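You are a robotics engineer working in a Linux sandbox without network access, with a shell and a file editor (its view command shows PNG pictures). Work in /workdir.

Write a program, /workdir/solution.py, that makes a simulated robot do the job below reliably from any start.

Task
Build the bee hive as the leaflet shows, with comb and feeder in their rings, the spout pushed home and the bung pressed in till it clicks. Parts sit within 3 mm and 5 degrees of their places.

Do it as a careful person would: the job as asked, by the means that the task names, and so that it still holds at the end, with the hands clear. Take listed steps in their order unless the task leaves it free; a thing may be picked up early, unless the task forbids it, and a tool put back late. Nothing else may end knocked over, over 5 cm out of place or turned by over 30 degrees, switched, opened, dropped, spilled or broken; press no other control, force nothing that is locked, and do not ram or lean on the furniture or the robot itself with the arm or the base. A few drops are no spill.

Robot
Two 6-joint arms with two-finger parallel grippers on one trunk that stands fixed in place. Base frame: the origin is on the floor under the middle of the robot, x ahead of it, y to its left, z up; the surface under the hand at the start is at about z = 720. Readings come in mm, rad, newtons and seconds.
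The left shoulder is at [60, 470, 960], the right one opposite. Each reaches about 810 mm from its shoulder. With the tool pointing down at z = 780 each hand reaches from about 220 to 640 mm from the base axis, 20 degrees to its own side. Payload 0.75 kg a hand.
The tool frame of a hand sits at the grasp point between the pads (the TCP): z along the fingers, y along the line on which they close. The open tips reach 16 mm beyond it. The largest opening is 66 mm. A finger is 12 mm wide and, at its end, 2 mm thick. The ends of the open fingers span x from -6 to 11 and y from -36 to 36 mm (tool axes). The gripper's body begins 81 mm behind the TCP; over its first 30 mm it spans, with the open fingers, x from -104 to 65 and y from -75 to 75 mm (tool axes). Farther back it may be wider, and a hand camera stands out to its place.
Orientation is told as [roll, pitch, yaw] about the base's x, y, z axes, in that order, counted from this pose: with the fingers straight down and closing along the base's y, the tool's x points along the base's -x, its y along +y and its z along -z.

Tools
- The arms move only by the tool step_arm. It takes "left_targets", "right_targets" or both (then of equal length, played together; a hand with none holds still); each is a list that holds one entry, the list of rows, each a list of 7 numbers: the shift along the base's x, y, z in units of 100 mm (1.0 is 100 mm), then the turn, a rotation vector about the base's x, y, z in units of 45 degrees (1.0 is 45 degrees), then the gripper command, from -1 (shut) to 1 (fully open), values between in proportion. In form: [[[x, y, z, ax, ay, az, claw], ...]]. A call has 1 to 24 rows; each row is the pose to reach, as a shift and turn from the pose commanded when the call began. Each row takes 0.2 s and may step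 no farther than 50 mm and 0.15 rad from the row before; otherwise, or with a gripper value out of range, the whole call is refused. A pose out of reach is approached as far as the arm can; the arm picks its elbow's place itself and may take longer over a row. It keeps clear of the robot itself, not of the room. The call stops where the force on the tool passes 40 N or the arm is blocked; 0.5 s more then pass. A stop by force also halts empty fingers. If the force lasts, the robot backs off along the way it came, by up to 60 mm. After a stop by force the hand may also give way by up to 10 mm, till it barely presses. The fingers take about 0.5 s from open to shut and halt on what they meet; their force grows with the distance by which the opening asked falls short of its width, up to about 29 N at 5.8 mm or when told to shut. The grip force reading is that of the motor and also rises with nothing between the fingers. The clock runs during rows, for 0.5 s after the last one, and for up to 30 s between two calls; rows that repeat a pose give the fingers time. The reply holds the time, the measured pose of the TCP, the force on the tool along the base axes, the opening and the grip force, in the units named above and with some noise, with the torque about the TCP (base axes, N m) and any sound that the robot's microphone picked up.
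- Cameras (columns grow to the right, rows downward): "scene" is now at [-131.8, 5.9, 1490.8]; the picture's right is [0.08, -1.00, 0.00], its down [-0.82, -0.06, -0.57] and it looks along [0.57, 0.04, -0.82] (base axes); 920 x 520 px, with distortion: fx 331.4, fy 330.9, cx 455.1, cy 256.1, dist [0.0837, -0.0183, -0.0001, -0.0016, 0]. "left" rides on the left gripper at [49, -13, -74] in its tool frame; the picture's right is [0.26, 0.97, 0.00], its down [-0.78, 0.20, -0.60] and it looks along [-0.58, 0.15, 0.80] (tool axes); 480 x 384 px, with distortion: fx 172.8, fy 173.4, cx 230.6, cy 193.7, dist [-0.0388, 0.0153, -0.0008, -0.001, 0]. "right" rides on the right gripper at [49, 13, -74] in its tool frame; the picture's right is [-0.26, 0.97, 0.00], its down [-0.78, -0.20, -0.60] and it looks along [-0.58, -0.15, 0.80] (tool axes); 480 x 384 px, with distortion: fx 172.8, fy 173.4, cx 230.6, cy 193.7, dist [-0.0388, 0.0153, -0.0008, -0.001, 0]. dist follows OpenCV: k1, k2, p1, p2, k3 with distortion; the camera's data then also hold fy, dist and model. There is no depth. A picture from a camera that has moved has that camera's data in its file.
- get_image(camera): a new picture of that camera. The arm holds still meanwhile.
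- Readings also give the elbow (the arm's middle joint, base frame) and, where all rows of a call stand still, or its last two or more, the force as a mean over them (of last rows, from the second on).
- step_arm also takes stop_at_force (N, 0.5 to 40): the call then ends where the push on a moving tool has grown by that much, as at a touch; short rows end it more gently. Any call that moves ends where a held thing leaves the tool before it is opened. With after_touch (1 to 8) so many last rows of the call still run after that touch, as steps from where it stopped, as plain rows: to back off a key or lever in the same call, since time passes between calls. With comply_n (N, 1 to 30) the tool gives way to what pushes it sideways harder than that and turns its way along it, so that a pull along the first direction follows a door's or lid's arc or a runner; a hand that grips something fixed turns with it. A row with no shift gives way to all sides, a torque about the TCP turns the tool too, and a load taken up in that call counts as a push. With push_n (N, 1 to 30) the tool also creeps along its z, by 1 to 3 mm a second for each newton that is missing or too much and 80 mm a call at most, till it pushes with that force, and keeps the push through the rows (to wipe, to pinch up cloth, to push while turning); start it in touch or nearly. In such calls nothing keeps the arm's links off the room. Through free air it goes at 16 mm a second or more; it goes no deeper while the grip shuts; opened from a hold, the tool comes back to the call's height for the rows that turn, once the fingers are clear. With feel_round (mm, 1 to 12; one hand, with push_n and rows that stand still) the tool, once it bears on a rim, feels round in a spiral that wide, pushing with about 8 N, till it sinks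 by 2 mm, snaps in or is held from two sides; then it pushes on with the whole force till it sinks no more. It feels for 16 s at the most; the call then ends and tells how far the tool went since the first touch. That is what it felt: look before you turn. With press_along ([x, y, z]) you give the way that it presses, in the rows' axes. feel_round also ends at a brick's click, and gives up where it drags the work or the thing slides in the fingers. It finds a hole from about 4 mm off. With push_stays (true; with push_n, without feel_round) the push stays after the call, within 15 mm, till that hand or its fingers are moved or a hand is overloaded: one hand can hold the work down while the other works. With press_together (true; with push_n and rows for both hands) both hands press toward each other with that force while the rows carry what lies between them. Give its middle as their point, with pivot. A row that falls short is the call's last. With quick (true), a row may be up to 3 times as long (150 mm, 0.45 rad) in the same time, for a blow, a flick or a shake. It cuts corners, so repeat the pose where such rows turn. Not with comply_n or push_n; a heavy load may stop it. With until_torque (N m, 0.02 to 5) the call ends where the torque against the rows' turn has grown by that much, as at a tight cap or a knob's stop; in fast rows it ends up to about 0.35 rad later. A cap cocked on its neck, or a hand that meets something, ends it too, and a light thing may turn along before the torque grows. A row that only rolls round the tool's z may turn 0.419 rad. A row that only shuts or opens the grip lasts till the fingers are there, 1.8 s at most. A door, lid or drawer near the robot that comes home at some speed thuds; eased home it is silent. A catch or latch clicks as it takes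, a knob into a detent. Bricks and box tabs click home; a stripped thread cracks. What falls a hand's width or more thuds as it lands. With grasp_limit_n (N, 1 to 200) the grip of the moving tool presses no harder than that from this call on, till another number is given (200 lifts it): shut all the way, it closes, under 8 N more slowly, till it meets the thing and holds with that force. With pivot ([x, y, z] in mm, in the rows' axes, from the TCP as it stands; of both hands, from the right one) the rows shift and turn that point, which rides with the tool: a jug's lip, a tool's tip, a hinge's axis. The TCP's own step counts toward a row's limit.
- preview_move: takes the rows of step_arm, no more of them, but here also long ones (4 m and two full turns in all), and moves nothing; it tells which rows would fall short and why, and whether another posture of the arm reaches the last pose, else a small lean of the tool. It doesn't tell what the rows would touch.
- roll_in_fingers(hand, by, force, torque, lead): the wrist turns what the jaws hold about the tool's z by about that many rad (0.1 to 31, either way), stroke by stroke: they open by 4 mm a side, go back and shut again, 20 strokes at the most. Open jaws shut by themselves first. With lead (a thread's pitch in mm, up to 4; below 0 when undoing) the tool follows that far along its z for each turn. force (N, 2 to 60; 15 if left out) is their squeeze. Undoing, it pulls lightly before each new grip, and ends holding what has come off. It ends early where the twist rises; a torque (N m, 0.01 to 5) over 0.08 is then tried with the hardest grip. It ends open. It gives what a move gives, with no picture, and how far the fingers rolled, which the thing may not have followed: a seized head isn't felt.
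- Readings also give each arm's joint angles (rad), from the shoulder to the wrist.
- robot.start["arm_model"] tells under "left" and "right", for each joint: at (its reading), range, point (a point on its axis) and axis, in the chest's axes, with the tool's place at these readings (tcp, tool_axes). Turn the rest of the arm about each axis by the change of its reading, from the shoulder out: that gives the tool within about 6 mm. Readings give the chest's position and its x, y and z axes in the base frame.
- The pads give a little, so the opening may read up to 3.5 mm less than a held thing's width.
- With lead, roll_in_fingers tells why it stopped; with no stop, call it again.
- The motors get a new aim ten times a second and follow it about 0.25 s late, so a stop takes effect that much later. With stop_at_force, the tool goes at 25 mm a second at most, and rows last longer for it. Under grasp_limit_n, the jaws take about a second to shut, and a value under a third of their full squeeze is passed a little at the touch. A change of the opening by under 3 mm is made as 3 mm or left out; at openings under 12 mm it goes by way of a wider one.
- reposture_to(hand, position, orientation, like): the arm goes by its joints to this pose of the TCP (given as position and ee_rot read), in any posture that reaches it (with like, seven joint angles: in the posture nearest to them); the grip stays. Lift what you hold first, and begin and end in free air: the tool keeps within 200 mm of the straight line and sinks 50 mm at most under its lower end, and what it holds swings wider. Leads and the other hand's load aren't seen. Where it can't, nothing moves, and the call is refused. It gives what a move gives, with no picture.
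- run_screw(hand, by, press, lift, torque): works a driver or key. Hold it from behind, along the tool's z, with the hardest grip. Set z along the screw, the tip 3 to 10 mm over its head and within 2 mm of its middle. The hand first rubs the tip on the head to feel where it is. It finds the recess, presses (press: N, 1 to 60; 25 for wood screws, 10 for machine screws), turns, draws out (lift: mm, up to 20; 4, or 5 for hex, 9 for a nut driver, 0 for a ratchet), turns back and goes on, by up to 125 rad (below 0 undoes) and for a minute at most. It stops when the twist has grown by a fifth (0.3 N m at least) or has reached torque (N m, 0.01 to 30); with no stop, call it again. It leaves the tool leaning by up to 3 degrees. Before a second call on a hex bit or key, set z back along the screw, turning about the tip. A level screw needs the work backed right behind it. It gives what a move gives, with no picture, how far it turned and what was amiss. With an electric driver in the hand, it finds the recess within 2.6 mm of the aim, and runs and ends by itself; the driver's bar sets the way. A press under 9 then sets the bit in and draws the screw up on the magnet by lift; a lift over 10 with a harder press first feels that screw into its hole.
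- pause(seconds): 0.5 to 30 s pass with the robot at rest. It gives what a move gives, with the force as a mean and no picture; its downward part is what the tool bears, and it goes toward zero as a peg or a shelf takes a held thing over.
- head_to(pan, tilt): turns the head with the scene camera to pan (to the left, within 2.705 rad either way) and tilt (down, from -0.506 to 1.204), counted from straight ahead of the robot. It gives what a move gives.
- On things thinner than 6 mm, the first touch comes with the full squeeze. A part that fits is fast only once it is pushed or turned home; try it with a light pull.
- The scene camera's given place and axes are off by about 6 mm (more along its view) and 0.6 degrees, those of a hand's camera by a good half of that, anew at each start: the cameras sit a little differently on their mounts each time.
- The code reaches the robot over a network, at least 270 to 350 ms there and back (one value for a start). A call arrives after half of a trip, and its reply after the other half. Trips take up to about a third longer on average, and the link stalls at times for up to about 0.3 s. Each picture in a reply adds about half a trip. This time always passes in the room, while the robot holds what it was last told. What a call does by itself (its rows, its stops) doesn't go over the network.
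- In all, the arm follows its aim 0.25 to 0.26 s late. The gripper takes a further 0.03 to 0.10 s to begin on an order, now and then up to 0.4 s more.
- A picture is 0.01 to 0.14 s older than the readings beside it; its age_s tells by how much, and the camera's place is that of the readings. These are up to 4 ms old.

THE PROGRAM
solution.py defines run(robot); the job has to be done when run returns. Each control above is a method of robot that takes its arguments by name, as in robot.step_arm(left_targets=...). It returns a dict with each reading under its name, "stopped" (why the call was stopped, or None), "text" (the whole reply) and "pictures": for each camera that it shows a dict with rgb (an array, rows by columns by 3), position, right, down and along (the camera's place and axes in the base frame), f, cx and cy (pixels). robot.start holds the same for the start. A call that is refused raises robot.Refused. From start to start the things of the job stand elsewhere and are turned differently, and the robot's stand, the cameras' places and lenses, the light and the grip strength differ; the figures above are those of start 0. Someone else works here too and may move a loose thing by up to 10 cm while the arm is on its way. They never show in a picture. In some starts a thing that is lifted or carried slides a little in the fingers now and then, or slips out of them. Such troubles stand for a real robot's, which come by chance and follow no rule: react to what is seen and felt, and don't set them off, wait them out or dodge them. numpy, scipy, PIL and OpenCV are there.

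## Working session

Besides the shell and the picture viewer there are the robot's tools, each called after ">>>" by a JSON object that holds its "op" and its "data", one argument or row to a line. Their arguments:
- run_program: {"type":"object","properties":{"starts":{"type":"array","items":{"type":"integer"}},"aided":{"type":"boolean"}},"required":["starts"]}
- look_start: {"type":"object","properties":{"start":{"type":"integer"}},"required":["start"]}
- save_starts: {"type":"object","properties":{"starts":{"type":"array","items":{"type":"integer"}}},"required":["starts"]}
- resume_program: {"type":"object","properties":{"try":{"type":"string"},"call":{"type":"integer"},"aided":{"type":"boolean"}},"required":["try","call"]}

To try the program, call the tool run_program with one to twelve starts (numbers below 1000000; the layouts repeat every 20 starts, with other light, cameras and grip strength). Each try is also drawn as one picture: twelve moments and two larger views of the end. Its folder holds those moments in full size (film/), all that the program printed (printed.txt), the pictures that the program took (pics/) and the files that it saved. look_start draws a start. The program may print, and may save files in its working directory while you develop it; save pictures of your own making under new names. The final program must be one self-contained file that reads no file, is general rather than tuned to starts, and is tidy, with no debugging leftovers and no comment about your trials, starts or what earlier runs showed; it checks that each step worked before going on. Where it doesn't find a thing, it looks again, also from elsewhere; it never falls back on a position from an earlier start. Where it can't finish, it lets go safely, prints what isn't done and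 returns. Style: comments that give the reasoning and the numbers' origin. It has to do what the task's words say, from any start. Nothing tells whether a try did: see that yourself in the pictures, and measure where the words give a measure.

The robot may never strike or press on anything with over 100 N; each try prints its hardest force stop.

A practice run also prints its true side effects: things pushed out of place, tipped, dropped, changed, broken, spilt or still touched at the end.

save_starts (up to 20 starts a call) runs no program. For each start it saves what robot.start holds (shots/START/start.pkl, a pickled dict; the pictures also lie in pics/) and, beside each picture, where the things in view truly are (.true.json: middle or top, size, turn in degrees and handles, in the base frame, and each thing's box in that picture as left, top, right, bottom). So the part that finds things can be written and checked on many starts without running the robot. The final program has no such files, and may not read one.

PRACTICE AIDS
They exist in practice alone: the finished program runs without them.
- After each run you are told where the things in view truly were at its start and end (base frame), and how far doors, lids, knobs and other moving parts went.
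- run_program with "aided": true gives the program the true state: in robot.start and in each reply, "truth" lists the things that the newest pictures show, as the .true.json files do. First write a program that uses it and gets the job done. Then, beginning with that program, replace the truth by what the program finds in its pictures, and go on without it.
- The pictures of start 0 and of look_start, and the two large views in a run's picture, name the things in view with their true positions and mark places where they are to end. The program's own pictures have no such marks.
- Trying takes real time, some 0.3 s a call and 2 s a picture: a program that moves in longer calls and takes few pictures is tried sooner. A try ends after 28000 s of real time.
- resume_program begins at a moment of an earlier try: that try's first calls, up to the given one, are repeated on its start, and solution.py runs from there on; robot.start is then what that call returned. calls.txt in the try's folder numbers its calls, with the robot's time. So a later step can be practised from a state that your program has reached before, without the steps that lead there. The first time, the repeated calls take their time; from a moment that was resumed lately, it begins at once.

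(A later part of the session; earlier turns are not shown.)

```bash
cd /workdir/dev; sed -n 120,206p ../src/c_vision.py; cat > r8.py <<'EOF'
from lib import *
j=job_at('063_start459',3); w=j.world; base=copy.deepcopy(w.__dict__)
def load(n,cam='left'):
    f=f'/workdir/runs/062_start459/pics/{n:03d}_{cam}.png'
    d=json.load(open(f[:-4]+'.json')); p=Picture(cam,dict(d,rgb=cv2.imread(f)[:,:,::-1])); p.prepare(j.casts[cam])
    if cam in SIDES: w.read(cam,inverse(cam,p.told@inv(j.mount[cam])))
    return p
_t=World.track
def trk(s,p,name,*a):
    T0=s.pose(name); ok=_t(s,p,name,*a); T=s.pose(name)
    print('     track',ok,'from',T0[:3,3].round(),'%.2f'%T0[2,2],'to',T[:3,3].round(1),'%.2f'%T[2,2],'score %.2f'%s.score(p,name)); return ok
if __name__=='__main__':
    World.track=trk
    print(w.pose('comb')[:3,3],[w.pose(b)[:3,3] for b in BOARDS],w.pose('green frame')[:3,3])
    p=load(129); print(129,j.spot(p,'comb'),w.pose('left')[:3,3],w.pose('left')[:3,1])
    j.mistrust('comb'); j.handled.add('comb')
    for n in map(int,sys.argv[1:]):
        p=load(n); print(n,j.spot(p,'comb',True),w.pose('comb')[:3,3].round(1),w.pose('comb')[:3,2],'score %.2f'%w.score(p,'comb'))
EOF
python3 r8.py 132 136 140 144 147 149 152
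```

```text
    def project(self, T, rows):
        uv = self.picture.pixels(apply(T, rows[:, :3]))
        along = unit(self.picture.pixels(apply(T, rows[:, :3] + 0.2 * rows[:, 3:])) - uv)
        return uv, along[:, ::-1] * (-1, 1)

    def evidence(self, T, reach):
        """Mean edge and colour evidence for all shifts of up to reach px."""
        shape, picture = self.shape, self.picture
        windows = sliding_window_view(picture.maps, (2 * reach + 1,) * 2, (1, 2))

        def mean(channel, uv, weight):
            u, v = (np.round(uv).astype(int) + BORDER - reach).T
            return np.tensordot(np.float32(weight / weight.sum()), windows[channel, v, u], 1)

        rows, share = self.edges(T)
        uv, normal = self.project(T, rows)
        direction = np.round(np.arctan2(normal[:, 1], normal[:, 0]) / np.pi * DIRECTIONS)
        direction = direction.astype(int) % DIRECTIONS
        # A round part's outline has to be there all round, or any corner would pass for it.
        u, v = (uv - picture.pixels(apply(T, shape.centre))).T
        sectors = [np.arctan2(v, u) // (np.pi / 4) == k for k in range(-4, 4)] if shape.round else [direction >= 0]
        edge = geometric_mean([mean(direction[these], uv[these], np.ones(these.sum())) if these.sum() > 1
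                               else np.full(windows.shape[-2:], HIDDEN) for these in sectors], reach)
        # A few edges would match anything, so over half hidden counts against a pose.
        edge *= min(1, 2 * share)
        eye, points = inv(T)[:3, 3], shape.spots[:, :3]
        facing = (unit(eye - points) * shape.spots[:, 3:]).sum(1) - 0.15
        shown = (facing > 0) & self.shows(T, points) & ~shape.body.hide(points, eye)
        # Likewise each colour that should show has to be there.
        groups = [(index, shown & (shape.spot_colours == index)) for index in np.unique(shape.spot_colours)]
        return edge, geometric_mean([mean(DIRECTIONS + index, picture.pixels(apply(T, points[these])), facing[these])
                                     for index, these in groups if facing[these].sum() > 1], reach)

    def match(self, T, reach):
        """The best shift of the pose across the picture, as (score, pose)."""
        edge, colour = self.evidence(T, reach)
        score = edge * (0.1 + colour)
        v, u = np.unravel_index(score.argmax(), score.shape)
        centre = apply(T, self.shape.centre)
        there = self.picture.ray(self.picture.pixels(centre) + (u - reach, v - reach))
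        return score[v, u], pose(aligning(centre, there)) @ T

    def support(self, T):
        """Edges that are found speak for a pose, edges that are missing against it."""
        return (self.evidence(T, 1)[0].max() - 0.25) * len(self.edges(T)[0])

    def hunt(self, T, doubt, reach):
        """The likeliest few poses within the doubt: random tries, ever closer round the best."""
        root, rng = np.linalg.cholesky(doubt), np.random.default_rng(0)
        centre, best = self.shape.centre, [T]
        for scale, reach in ((1, reach), (0.8, min(reach, 10)), (0.5, 5), (0.3, 3))[:2 + 2 * (reach > 8)]:
            tries = list(best)
            for seed in itertools.islice(itertools.cycle(best), 28):
                U = seed @ nudge(scale * root @ rng.standard_normal(6))
                tries.append(pose(aligning(apply(U, centre), apply(seed, centre))) @ U)
            best = [U for _, U in sorted((self.match(U, reach) for U in tries), key=first)[-4:]]
        return best

    def fit(self, T, doubt, reaches=(4, 3, 2, 1.5, 1.5)):
        """Fits the edges, starting at T; doubt is the covariance that ties the fit to T.

        Gives the pose, the information that the edges alone hold about a twist
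        of it (matrix and vector), and the share of the edges that were met.
        """
        start, tie = T, np.linalg.inv(doubt)
        for reach in reaches:
            rows, _ = self.edges(T)
            if len(rows) < 12:
                return T, np.zeros((6, 6)), np.zeros(6), 0
            points = rows[:, :3]
            uv, normal = self.project(T, rows)
            offset, strength = self.picture.edge_offsets(uv, normal, reach)
            slope = np.stack([((self.picture.pixels(apply(T, points + 0.1 * e)) - uv) * normal).sum(1)
                              for e in np.eye(3)], 1) / 0.1
            J = np.c_[slope, np.cross(points, slope)]
            J[:, 5] *= not self.shape.round
            back, x = twist(inv(T) @ start), np.zeros(6)
            for _ in range(4):
                # Neighbouring points err alike: all count as 30 points of 0.3 px.
                met = strength / (1 + ((offset - J @ x) / (0.35 * reach)) ** 2) ** 2
                weighted = J.T * met * min(1, 30 / len(rows)) / 0.3 ** 2
                x = np.linalg.solve(weighted @ J + tie, weighted @ offset + tie @ back)
            T = T @ nudge(x)
        return T, weighted @ J, weighted @ (offset - J @ x), met.mean()


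[586.47 312.44 728.  ] [array([ 484.69, -312.22,  720.  ]), array([477.32, 263.31, 719.99])] [547.19 178.32 728.  ]
     track True from [586. 312. 728.] 1.00 to [588.4 310.5 728. ] 1.00 score 0.53
129 True [578.47 295.26 817.18] [0.02 0.98 0.21]
     track False from [594. 315. 760.] -1.00 to [593.6 315.  760. ] -1.00 score 0.37
     track True from [594. 315. 760.] -1.00 to [590.2 316.3 755.6] -0.89 score 0.55
     track False from [594. 305. 728.] 1.00 to [594.2 304.7 728. ] 1.00 score 0.42
     track True from [594. 305. 728.] 1.00 to [592.8 311.  737.5] 0.97 score 0.49
     track False from [593. 315. 760.] -1.00 to [592.7 315.1 760. ] -1.00 score 0.36
     track True from [593. 315. 760.] -1.00 to [591.8 311.  747.8] -0.86 score 0.54
     track False from [594. 305. 728.] 1.00 to [594.2 305.4 728. ] 1.00 score 0.44
     track True from [594. 305. 728.] 1.00 to [593.7 305.1 728.9] 0.99 score 0.46
132 True [590.2 316.3 755.6] [ 0.35 -0.31 -0.89] score 0.55
     track True from [596. 310. 728.] 1.00 to [593.8 311.1 728. ] 1.00 score 0.55
     track True from [596. 310. 728.] 1.00 to [592.5 311.9 730.8] 1.00 score 0.58
     track True from [596. 310. 728.] 1.00 to [593.8 311.1 728. ] 1.00 score 0.55
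     track True from [596. 310. 728.] 1.00 to [592.6 311.9 730.7] 1.00 score 0.58
     track False from [590. 315. 760.] -1.00 to [590.3 315.3 760. ] -1.00 score 0.43
     track True from [590. 315. 760.] -1.00 to [593.  314.3 747.1] -0.88 score 0.61
     track False from [590. 316. 760.] -1.00 to [590.4 315.8 760. ] -1.00 score 0.45
     track True from [590. 316. 760.] -1.00 to [594.2 312.7 743.9] -0.84 score 0.59
136 True [593.  314.3 747.1] [ 0.22 -0.42 -0.88] score 0.61
     track True from [590. 310. 728.] 1.00 to [588.9 311.4 728. ] 1.00 score 0.56
     track True from [590. 310. 728.] 1.00 to [588.2 311.5 729.7] 1.00 score 0.58
     track True from [590. 310. 728.] 1.00 to [588.9 311.4 728. ] 1.00 score 0.56
     track True from [590. 310. 728.] 1.00 to [588.2 311.5 729.6] 1.00 score 0.58
     track False from [584. 316. 760.] -1.00 to [584.4 315.9 760. ] -1.00 score 0.38
     track True from [584. 316. 760.] -1.00 to [585.  316.8 752. ] -0.89 score 0.56
     track False from [584. 316. 760.] -1.00 to [583.8 316.1 760. ] -1.00 score 0.38
     track True from [584. 316. 760.] -1.00 to [583.7 317.1 752.8] -0.84 score 0.58
140 True [588.9 311.4 728. ] [0. 0. 1.] score 0.56
     track True from [588. 307. 728.] 1.00 to [587.7 307.  728. ] 1.00 score 0.52
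     track True from [588. 307. 728.] 1.00 to [587.1 306.7 729.2] 1.00 score 0.53
     track True from [588. 306. 728.] 1.00 to [587.7 307.  728. ] 1.00 score 0.53
     track True from [588. 306. 728.] 1.00 to [587.1 306.7 729.2] 1.00 score 0.52
     track False from [582. 301. 760.] -1.00 to [581.8 301.5 760. ] -1.00 score 0.35
     track True from [582. 301. 760.] -1.00 to [583.9 301.2 750.7] -0.86 score 0.63
     track False from [581. 302. 760.] -1.00 to [581.4 301.7 760. ] -1.00 score 0.36
     track True from [581. 302. 760.] -1.00 to [580.9 305.1 748.4] -0.83 score 0.67
144 True [580.9 305.1 748.4] [ 0.56 -0.   -0.83] score 0.67
     track True from [595. 312. 728.] 1.00 to [594.9 312.8 728. ] 1.00 score 0.55
     track True from [595. 312. 728.] 1.00 to [594.2 313.3 729.9] 1.00 score 0.56
     track True from [592. 318. 760.] -1.00 to [591.1 319.2 759.5] -0.99 score 0.46
     track True from [592. 318. 760.] -1.00 to [589.  315.8 752.1] -0.90 score 0.64
     track True from [592. 318. 760.] -1.00 to [591.3 319.6 759.6] -0.99 score 0.47
     track True from [592. 318. 760.] -1.00 to [588.9 315.5 752.1] -0.89 score 0.64
     track True from [595. 312. 728.] 1.00 to [594.9 312.8 728. ] 1.00 score 0.55
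     track True from [595. 312. 728.] 1.00 to [594.2 313.3 729.8] 1.00 score 0.56
147 True [588.9 315.5 752.1] [ 0.45 -0.05 -0.89] score 0.64
     track True from [594. 310. 728.] 1.00 to [591.8 310.2 728. ] 1.00 score 0.52
     track True from [594. 310. 728.] 1.00 to [590.5 310.2 730.2] 1.00 score 0.53
     track True from [593. 310. 728.] 1.00 to [591.8 310.2 728. ] 1.00 score 0.52
     track True from [593. 310. 728.] 1.00 to [590.4 310.1 730.3] 1.00 score 0.54
     track False from [585. 311. 760.] -1.00 to [585.1 311.1 760. ] -1.00 score 0.37
     track True from [585. 311. 760.] -1.00 to [587.1 313.3 750.8] -0.89 score 0.60
     track False from [585. 311. 760.] -1.00 to [584.9 311.4 760. ] -1.00 score 0.39
     track True from [585. 311. 760.] -1.00 to [586.8 313.  750.3] -0.88 score 0.60
149 True [586.8 313.  750.3] [ 0.37 -0.28 -0.88] score 0.60
     track True from [588. 305. 728.] 1.00 to [588.2 304.3 728. ] 1.00 score 0.64
     track True from [588. 305. 728.] 1.00 to [588.  303.9 728.7] 1.00 score 0.64
     track True from [589. 305. 728.] 1.00 to [588.2 304.3 728. ] 1.00 score 0.64
     track True from [589. 305. 728.] 1.00 to [588.  303.9 728.7] 1.00 score 0.64
     track False from [587. 298. 760.] -1.00 to [587.4 297.7 760. ] -1.00 score 0.43
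     track True from [587. 298. 760.] -1.00 to [586.9 304.  743.4] -0.84 score 0.62
     track False from [588. 298. 760.] -1.00 to [587.7 297.8 760. ] -1.00 score 0.41
     track True from [588. 298. 760.] -1.00 to [588.5 306.3 741.4] -0.91 score 0.67
152 True [588.2 304.3 728. ] [0. 0. 1.] score 0.64
```

```bash
cd /workdir; ls; cmp solution.py dev/final_043.py && echo same; ls dev | head -100; cat dev/m1.py
```

```text
dev
pics
runs
shots
solution.py
src
src_022
src_024
src_025
src_026
src_027
src_028
src_029
src_030
src_031
src_032
src_033
src_034
src_035
src_036
src_037
src_038
src_039
src_040
src_041
src_042
src_043
start0
same
all.py
bot.py
built.py
c1.py
c2.py
c2.sh
cal007.pkl
cov.py
cov2.py
d1.py
d10.py
d2.py
d3.py
d4.py
d5.py
d6.py
d7.py
d8.py
d9.py
drops.py
e1.py
e1_005_start3.pkl
e1_005_start7.pkl
e2.py
e3.py
ed.py
f1.py
f2.py
f3.py
f4.py
feat.pkl
final_040.py
final_043.py
final_046.py
fits_0.pkl
fits_1.pkl
fs.py
g1.pkl
g1.py
g2.pkl
g2.py
g3.py
g4.py
g5.py
g6.py
g7.py
h1.py
h2.py
h3.py
h4.py
i1
i2
k1.py
k10.py
k11.py
k12.py
k13.py
k14.py
k15.py
k16.py
k17.py
k18.py
k19.py
k2.py
k20.py
k21.py
k22.py
k22_0.txt
k23.py
k24.py
k25.py
k26.py
k27.py
k28.py
k29.py
k3.py
k30.py
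k30.txt
k30b.txt
k31.py
k32.py
k33.py
k34.py
k35.py
k36.py
k37.py
k38.py
k39.pkl
k39.py
k4.py
k40.py
k41.py
k42.py
k43.py
k44.py
k45.py
k46.py
k46_0.pkl
k46_1.pkl
k47.py
"""m1.py BATCH comb|feeder : the hand pictures just before the overviews, the one with the part in its ring"""
import sys,glob,json,os,cv2,numpy as np
batch,what=sys.argv[1:3]; fix=dict(a.split('=') for a in sys.argv[3:]); tiles=[]
for d in sorted(glob.glob(f'/workdir/runs/{batch}_*')):
    fs=sorted(glob.glob(d+'/pics/*.png')); st=d.split('start')[1]
    sc=[i for i,f in enumerate(fs) if f.endswith('scene.png')][1:]
    k=int(fix.get(st,4 if what=='comb' else -2))
    f=fs[sc[k]-1]; im=cv2.imread(f)
    im=cv2.resize(im[0:300,60:420],(360,300)); cv2.putText(im,f'{st} k{k}/{len(sc)} {os.path.basename(f)}',(4,16),0,.5,(255,255,255),1); tiles.append(im)
while len(tiles)%4: tiles.append(tiles[0]*0)
cv2.imwrite('v.png',np.vstack([np.hstack(tiles[i:i+4]) for i in range(0,len(tiles),4)]))
```

```bash
cd /workdir; cat dev/m12.py; cat dev/r8.py; cat dev/n.sh; ls runs 2>/dev/null | tail; ls -d */ 
```

```text
"""m12.py: the feeder's pose in the top frame, from the pictures alone"""
from lib import *
def load(f,cast=None):
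    d=json.load(open(f[:-4]+'.json')); cam=os.path.basename(f)[4:-4]
    p=Picture(cam,dict(d,rgb=cv2.imread(f)[:,:,::-1])); p.prepare(cast); return p
FAR=Solids([(shift(0,0,-900),[box(0,1,0,1,0,1)])])
def fit(f,F):
    cam=os.path.basename(f)[4:-4]; c=load(sorted(glob.glob(os.path.dirname(f)+f'/*_{cam}.png'))[0]).cast
    p=load(f,c); s=Sight(p,HONEY_FRAME,FAR); T=inv(p.told)@F
    doubt=spread(5,3,inv(T))+spread(2,1)
    fits=[s.fit(U,4*doubt) for U in [T]+s.hunt(T,doubt,30)]
    T=max(fits,key=lambda r:r[3]); met=T[3]; T=T[0]
    s=Sight(p,SHAPES['feeder'],Solids([(T,HONEY_FRAME.solids)])); S=T@shift(0,0,5)
    d=spread(2.5,(7,7,.1)); r=max((s.fit(U,d) for U in [S]+s.hunt(S,d,5)),key=lambda r:r[3])
    x=twist(inv(S)@r[0]); return r[1],r[1]@x+r[2],met,r[3],x
def measure(d,files,centre,yaw):
    F=shift(*centre,891)@turn(Z,yaw); I=np.linalg.inv(spread(5,(15,15,.1))); b=np.zeros(6); out=[]
    for f in files:
        i,v,m,m2,x=fit(f,F); I=I+i; b=b+v; out.append(f'{os.path.basename(f)[:-4]} {m:.2f}/{m2:.2f}')
    x=np.linalg.solve(I,b); mid=x[:3]+np.cross(x[3:],14*Z)
    print(d[-3:],'middle off',mid.round(1),'tilt %.1f'%(norm(x[3:5])/DEG),out)
if __name__=='__main__':
  tops={419:((417,-42),-145,402),420:((410,50),-142,550),421:((399,-46),-149,427),422:((411,-28),-144,None),423:((412,-24),-144,376),424:((371,-66),-145,None),425:((398,37),27,398),427:((420,-45),36,None),428:((410,-106),-144,398),429:((421,-24),-143,None),430:((402,-20),-146,386)}
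  for st,(c,yaw,n) in tops.items():
    d=f'/workdir/runs/057_start{st}'; fs=sorted(glob.glob(d+'/pics/*.png')); num=lambda f:int(os.path.basename(f)[:3])
    n=n or [num(f) for f in fs if 'scene' in f][-2]
    measure(d,[f for f in fs if num(f)<n][-2:],c,yaw)
    if st==425:
        for k in (331,337,343,348,352): measure(d,[f for f in fs if num(f)<=k][-2:],c,yaw)
from lib import *
j=job_at('063_start459',3); w=j.world; base=copy.deepcopy(w.__dict__)
def load(n,cam='left'):
    f=f'/workdir/runs/062_start459/pics/{n:03d}_{cam}.png'
    d=json.load(open(f[:-4]+'.json')); p=Picture(cam,dict(d,rgb=cv2.imread(f)[:,:,::-1])); p.prepare(j.casts[cam])
    if cam in SIDES: w.read(cam,inverse(cam,p.told@inv(j.mount[cam])))
    return p
_t=World.track
def trk(s,p,name,*a):
    T0=s.pose(name); ok=_t(s,p,name,*a); T=s.pose(name)
    print('     track',ok,'from',T0[:3,3].round(),'%.2f'%T0[2,2],'to',T[:3,3].round(1),'%.2f'%T[2,2],'score %.2f'%s.score(p,name)); return ok
if __name__=='__main__':
    World.track=trk
    print(w.pose('comb')[:3,3],[w.pose(b)[:3,3] for b in BOARDS],w.pose('green frame')[:3,3])
    p=load(129); print(129,j.spot(p,'comb'),w.pose('left')[:3,3],w.pose('left')[:3,1])
    j.mistrust('comb'); j.handled.add('comb')
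    for n in map(int,sys.argv[1:]):
        p=load(n); print(n,j.spot(p,'comb',True),w.pose('comb')[:3,3].round(1),w.pose('comb')[:3,2],'score %.2f'%w.score(p,'comb'))
#!/bin/bash
# n.sh RUN [a b] [all]: notes without the successful tracks
f=$(ls -d /workdir/runs/$1*)/notes.txt
if [ "$4" = all ]; then grep -v " scene " $f; else grep -v "track scene" $f | grep -v "track.* ok " | grep -v "settle.*True" | grep -v "FAIL met 0.00"; fi | awk -F'[][]' -v a=${2:-0} -v b=${3:-9999} '$2>=a && $2<=b' | sed 's/ r \[0. 0. 0.\] \[0. 0. 0.\]//' | cut -c1-150
062_start458
062_start459
062_start460
062_start461
062_start462
062_start463
062_start464
062_start465
062_start466
063_start459
dev/
pics/
runs/
shots/
src/
src_022/
src_024/
src_025/
src_026/
src_027/
src_028/
src_029/
src_030/
src_031/
src_032/
src_033/
src_034/
src_035/
src_036/
src_037/
src_038/
src_039/
src_040/
src_041/
src_042/
src_043/
start0/
```

```bash
cd /workdir/dev; python3 m1.py 062 comb; cp v.png v_comb.png; python3 m1.py 062 feeder; cp v.png v_feeder.png
```

```text
(no output)
```

View /workdir/dev/v_comb.png

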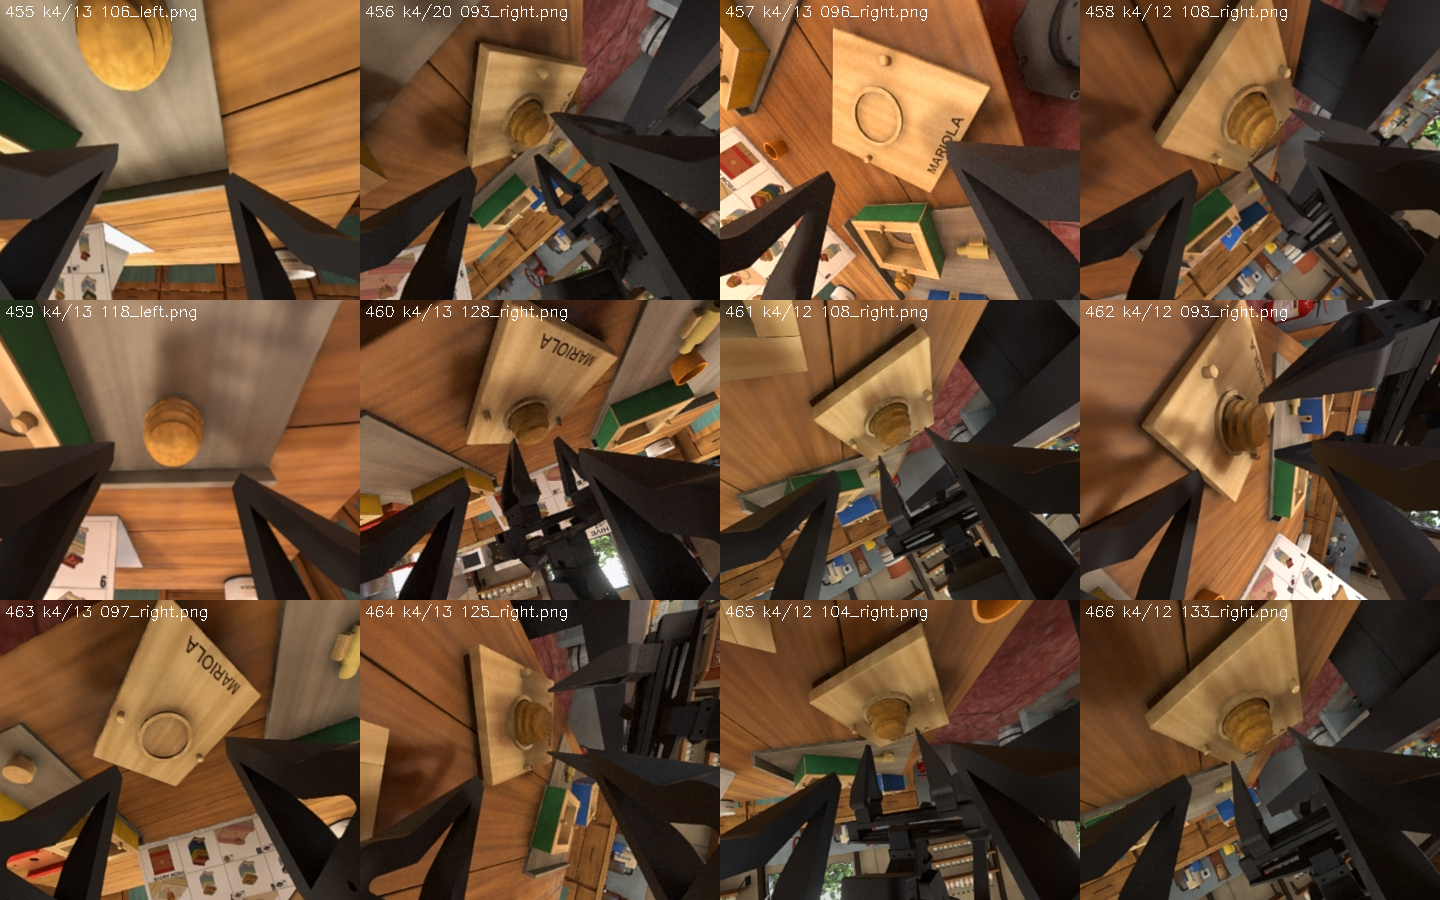

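View /workdir/dev/v_feeder.png

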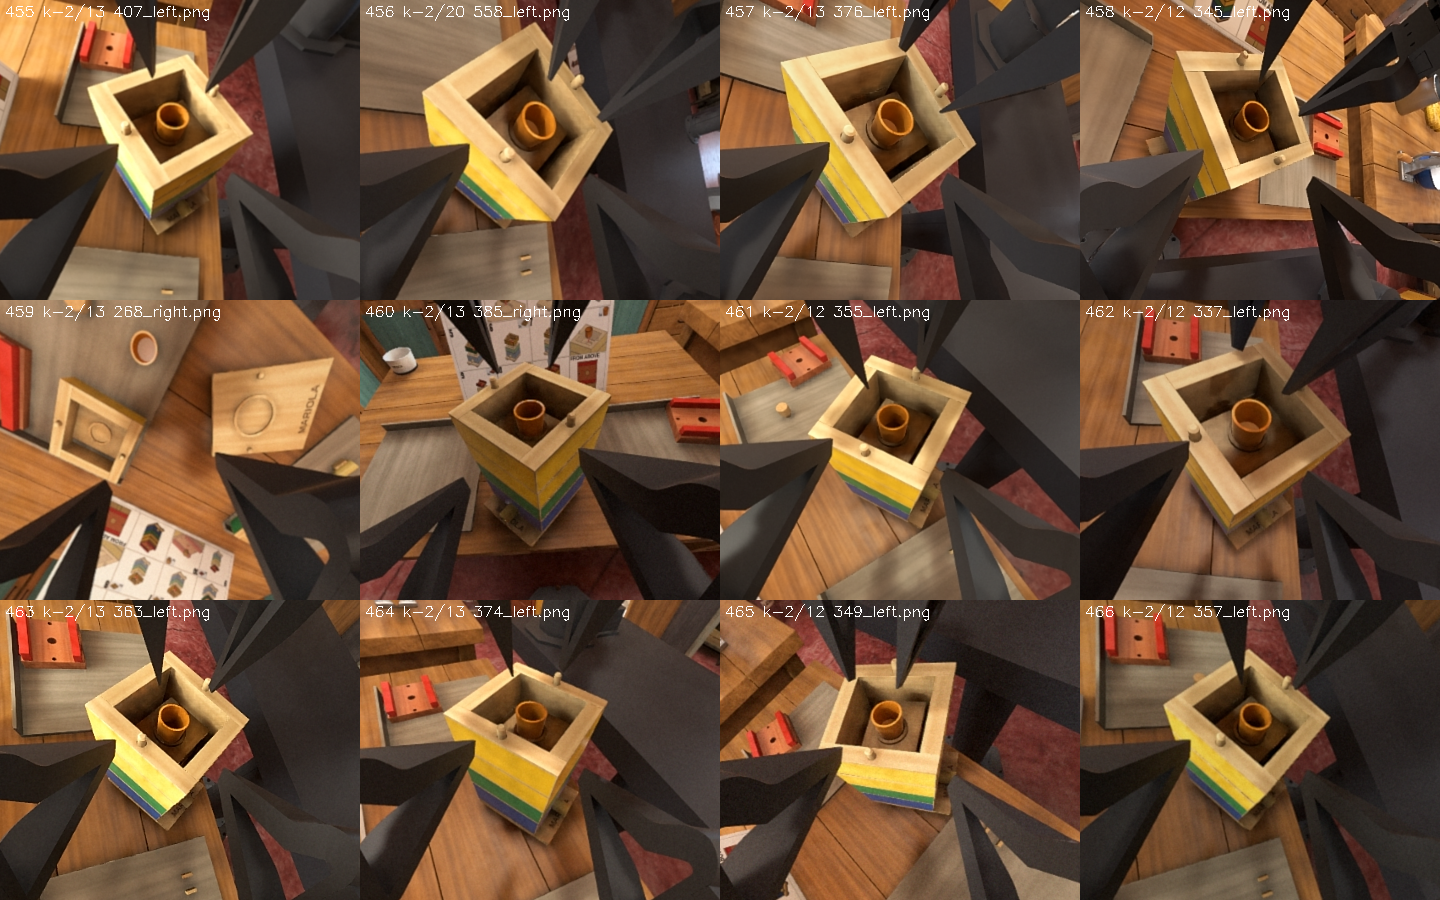

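```bash
cd /workdir/dev; python3 m1.py 062 comb 455=5 457=5 463=5 460=5; cp v.png v_comb.png; for s in 455 456 457 460 463 464 459; do echo == $s; cat /workdir/runs/062_start$s/printed.txt; done; grep -n -i "force\|stop" /workdir/runs/062_start464/calls.txt | head
```

```text
== 455
Setback: the comb is not where it was
The hive is built.
== 456
Setback: the green frame slips from the fingers
Setback: the right arm stopped in row 9 (right hand): the held thing left the tool; the commanded pose is now the measured one
Setback: the feeder is nowhere to be seen
Setback: the feeder is not where it was
Setback: the feeder is not where it was
The hive is built.
== 457
Setback: the bung is not where it was
The hive is built.
== 460
Setback: the comb is not seated
The hive is built.
== 463
Setback: the right arm stopped in row 14 (right hand): the held thing left the tool; the commanded pose is now the measured one
The hive is built.
== 464
Setback: the right arm stopped in row 1 (right hand): the force on the tool passed its limit at 40 N (the readings are from after the stop); the commanded pose is now the measured one
The hive is built.
== 459
Setback: the fingers missed the comb
Setback: no way to bring the comb to its place
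Setback: no way to bring the comb to its place
Setback: the comb is nowhere to be seen
Setback: the comb is nowhere to be seen
Setback: the comb slips from the fingers
Not done: the comb, the blue frame, the spout, the green frame, the first yellow frame, the second yellow frame, the feeder, the lid, the bung
```

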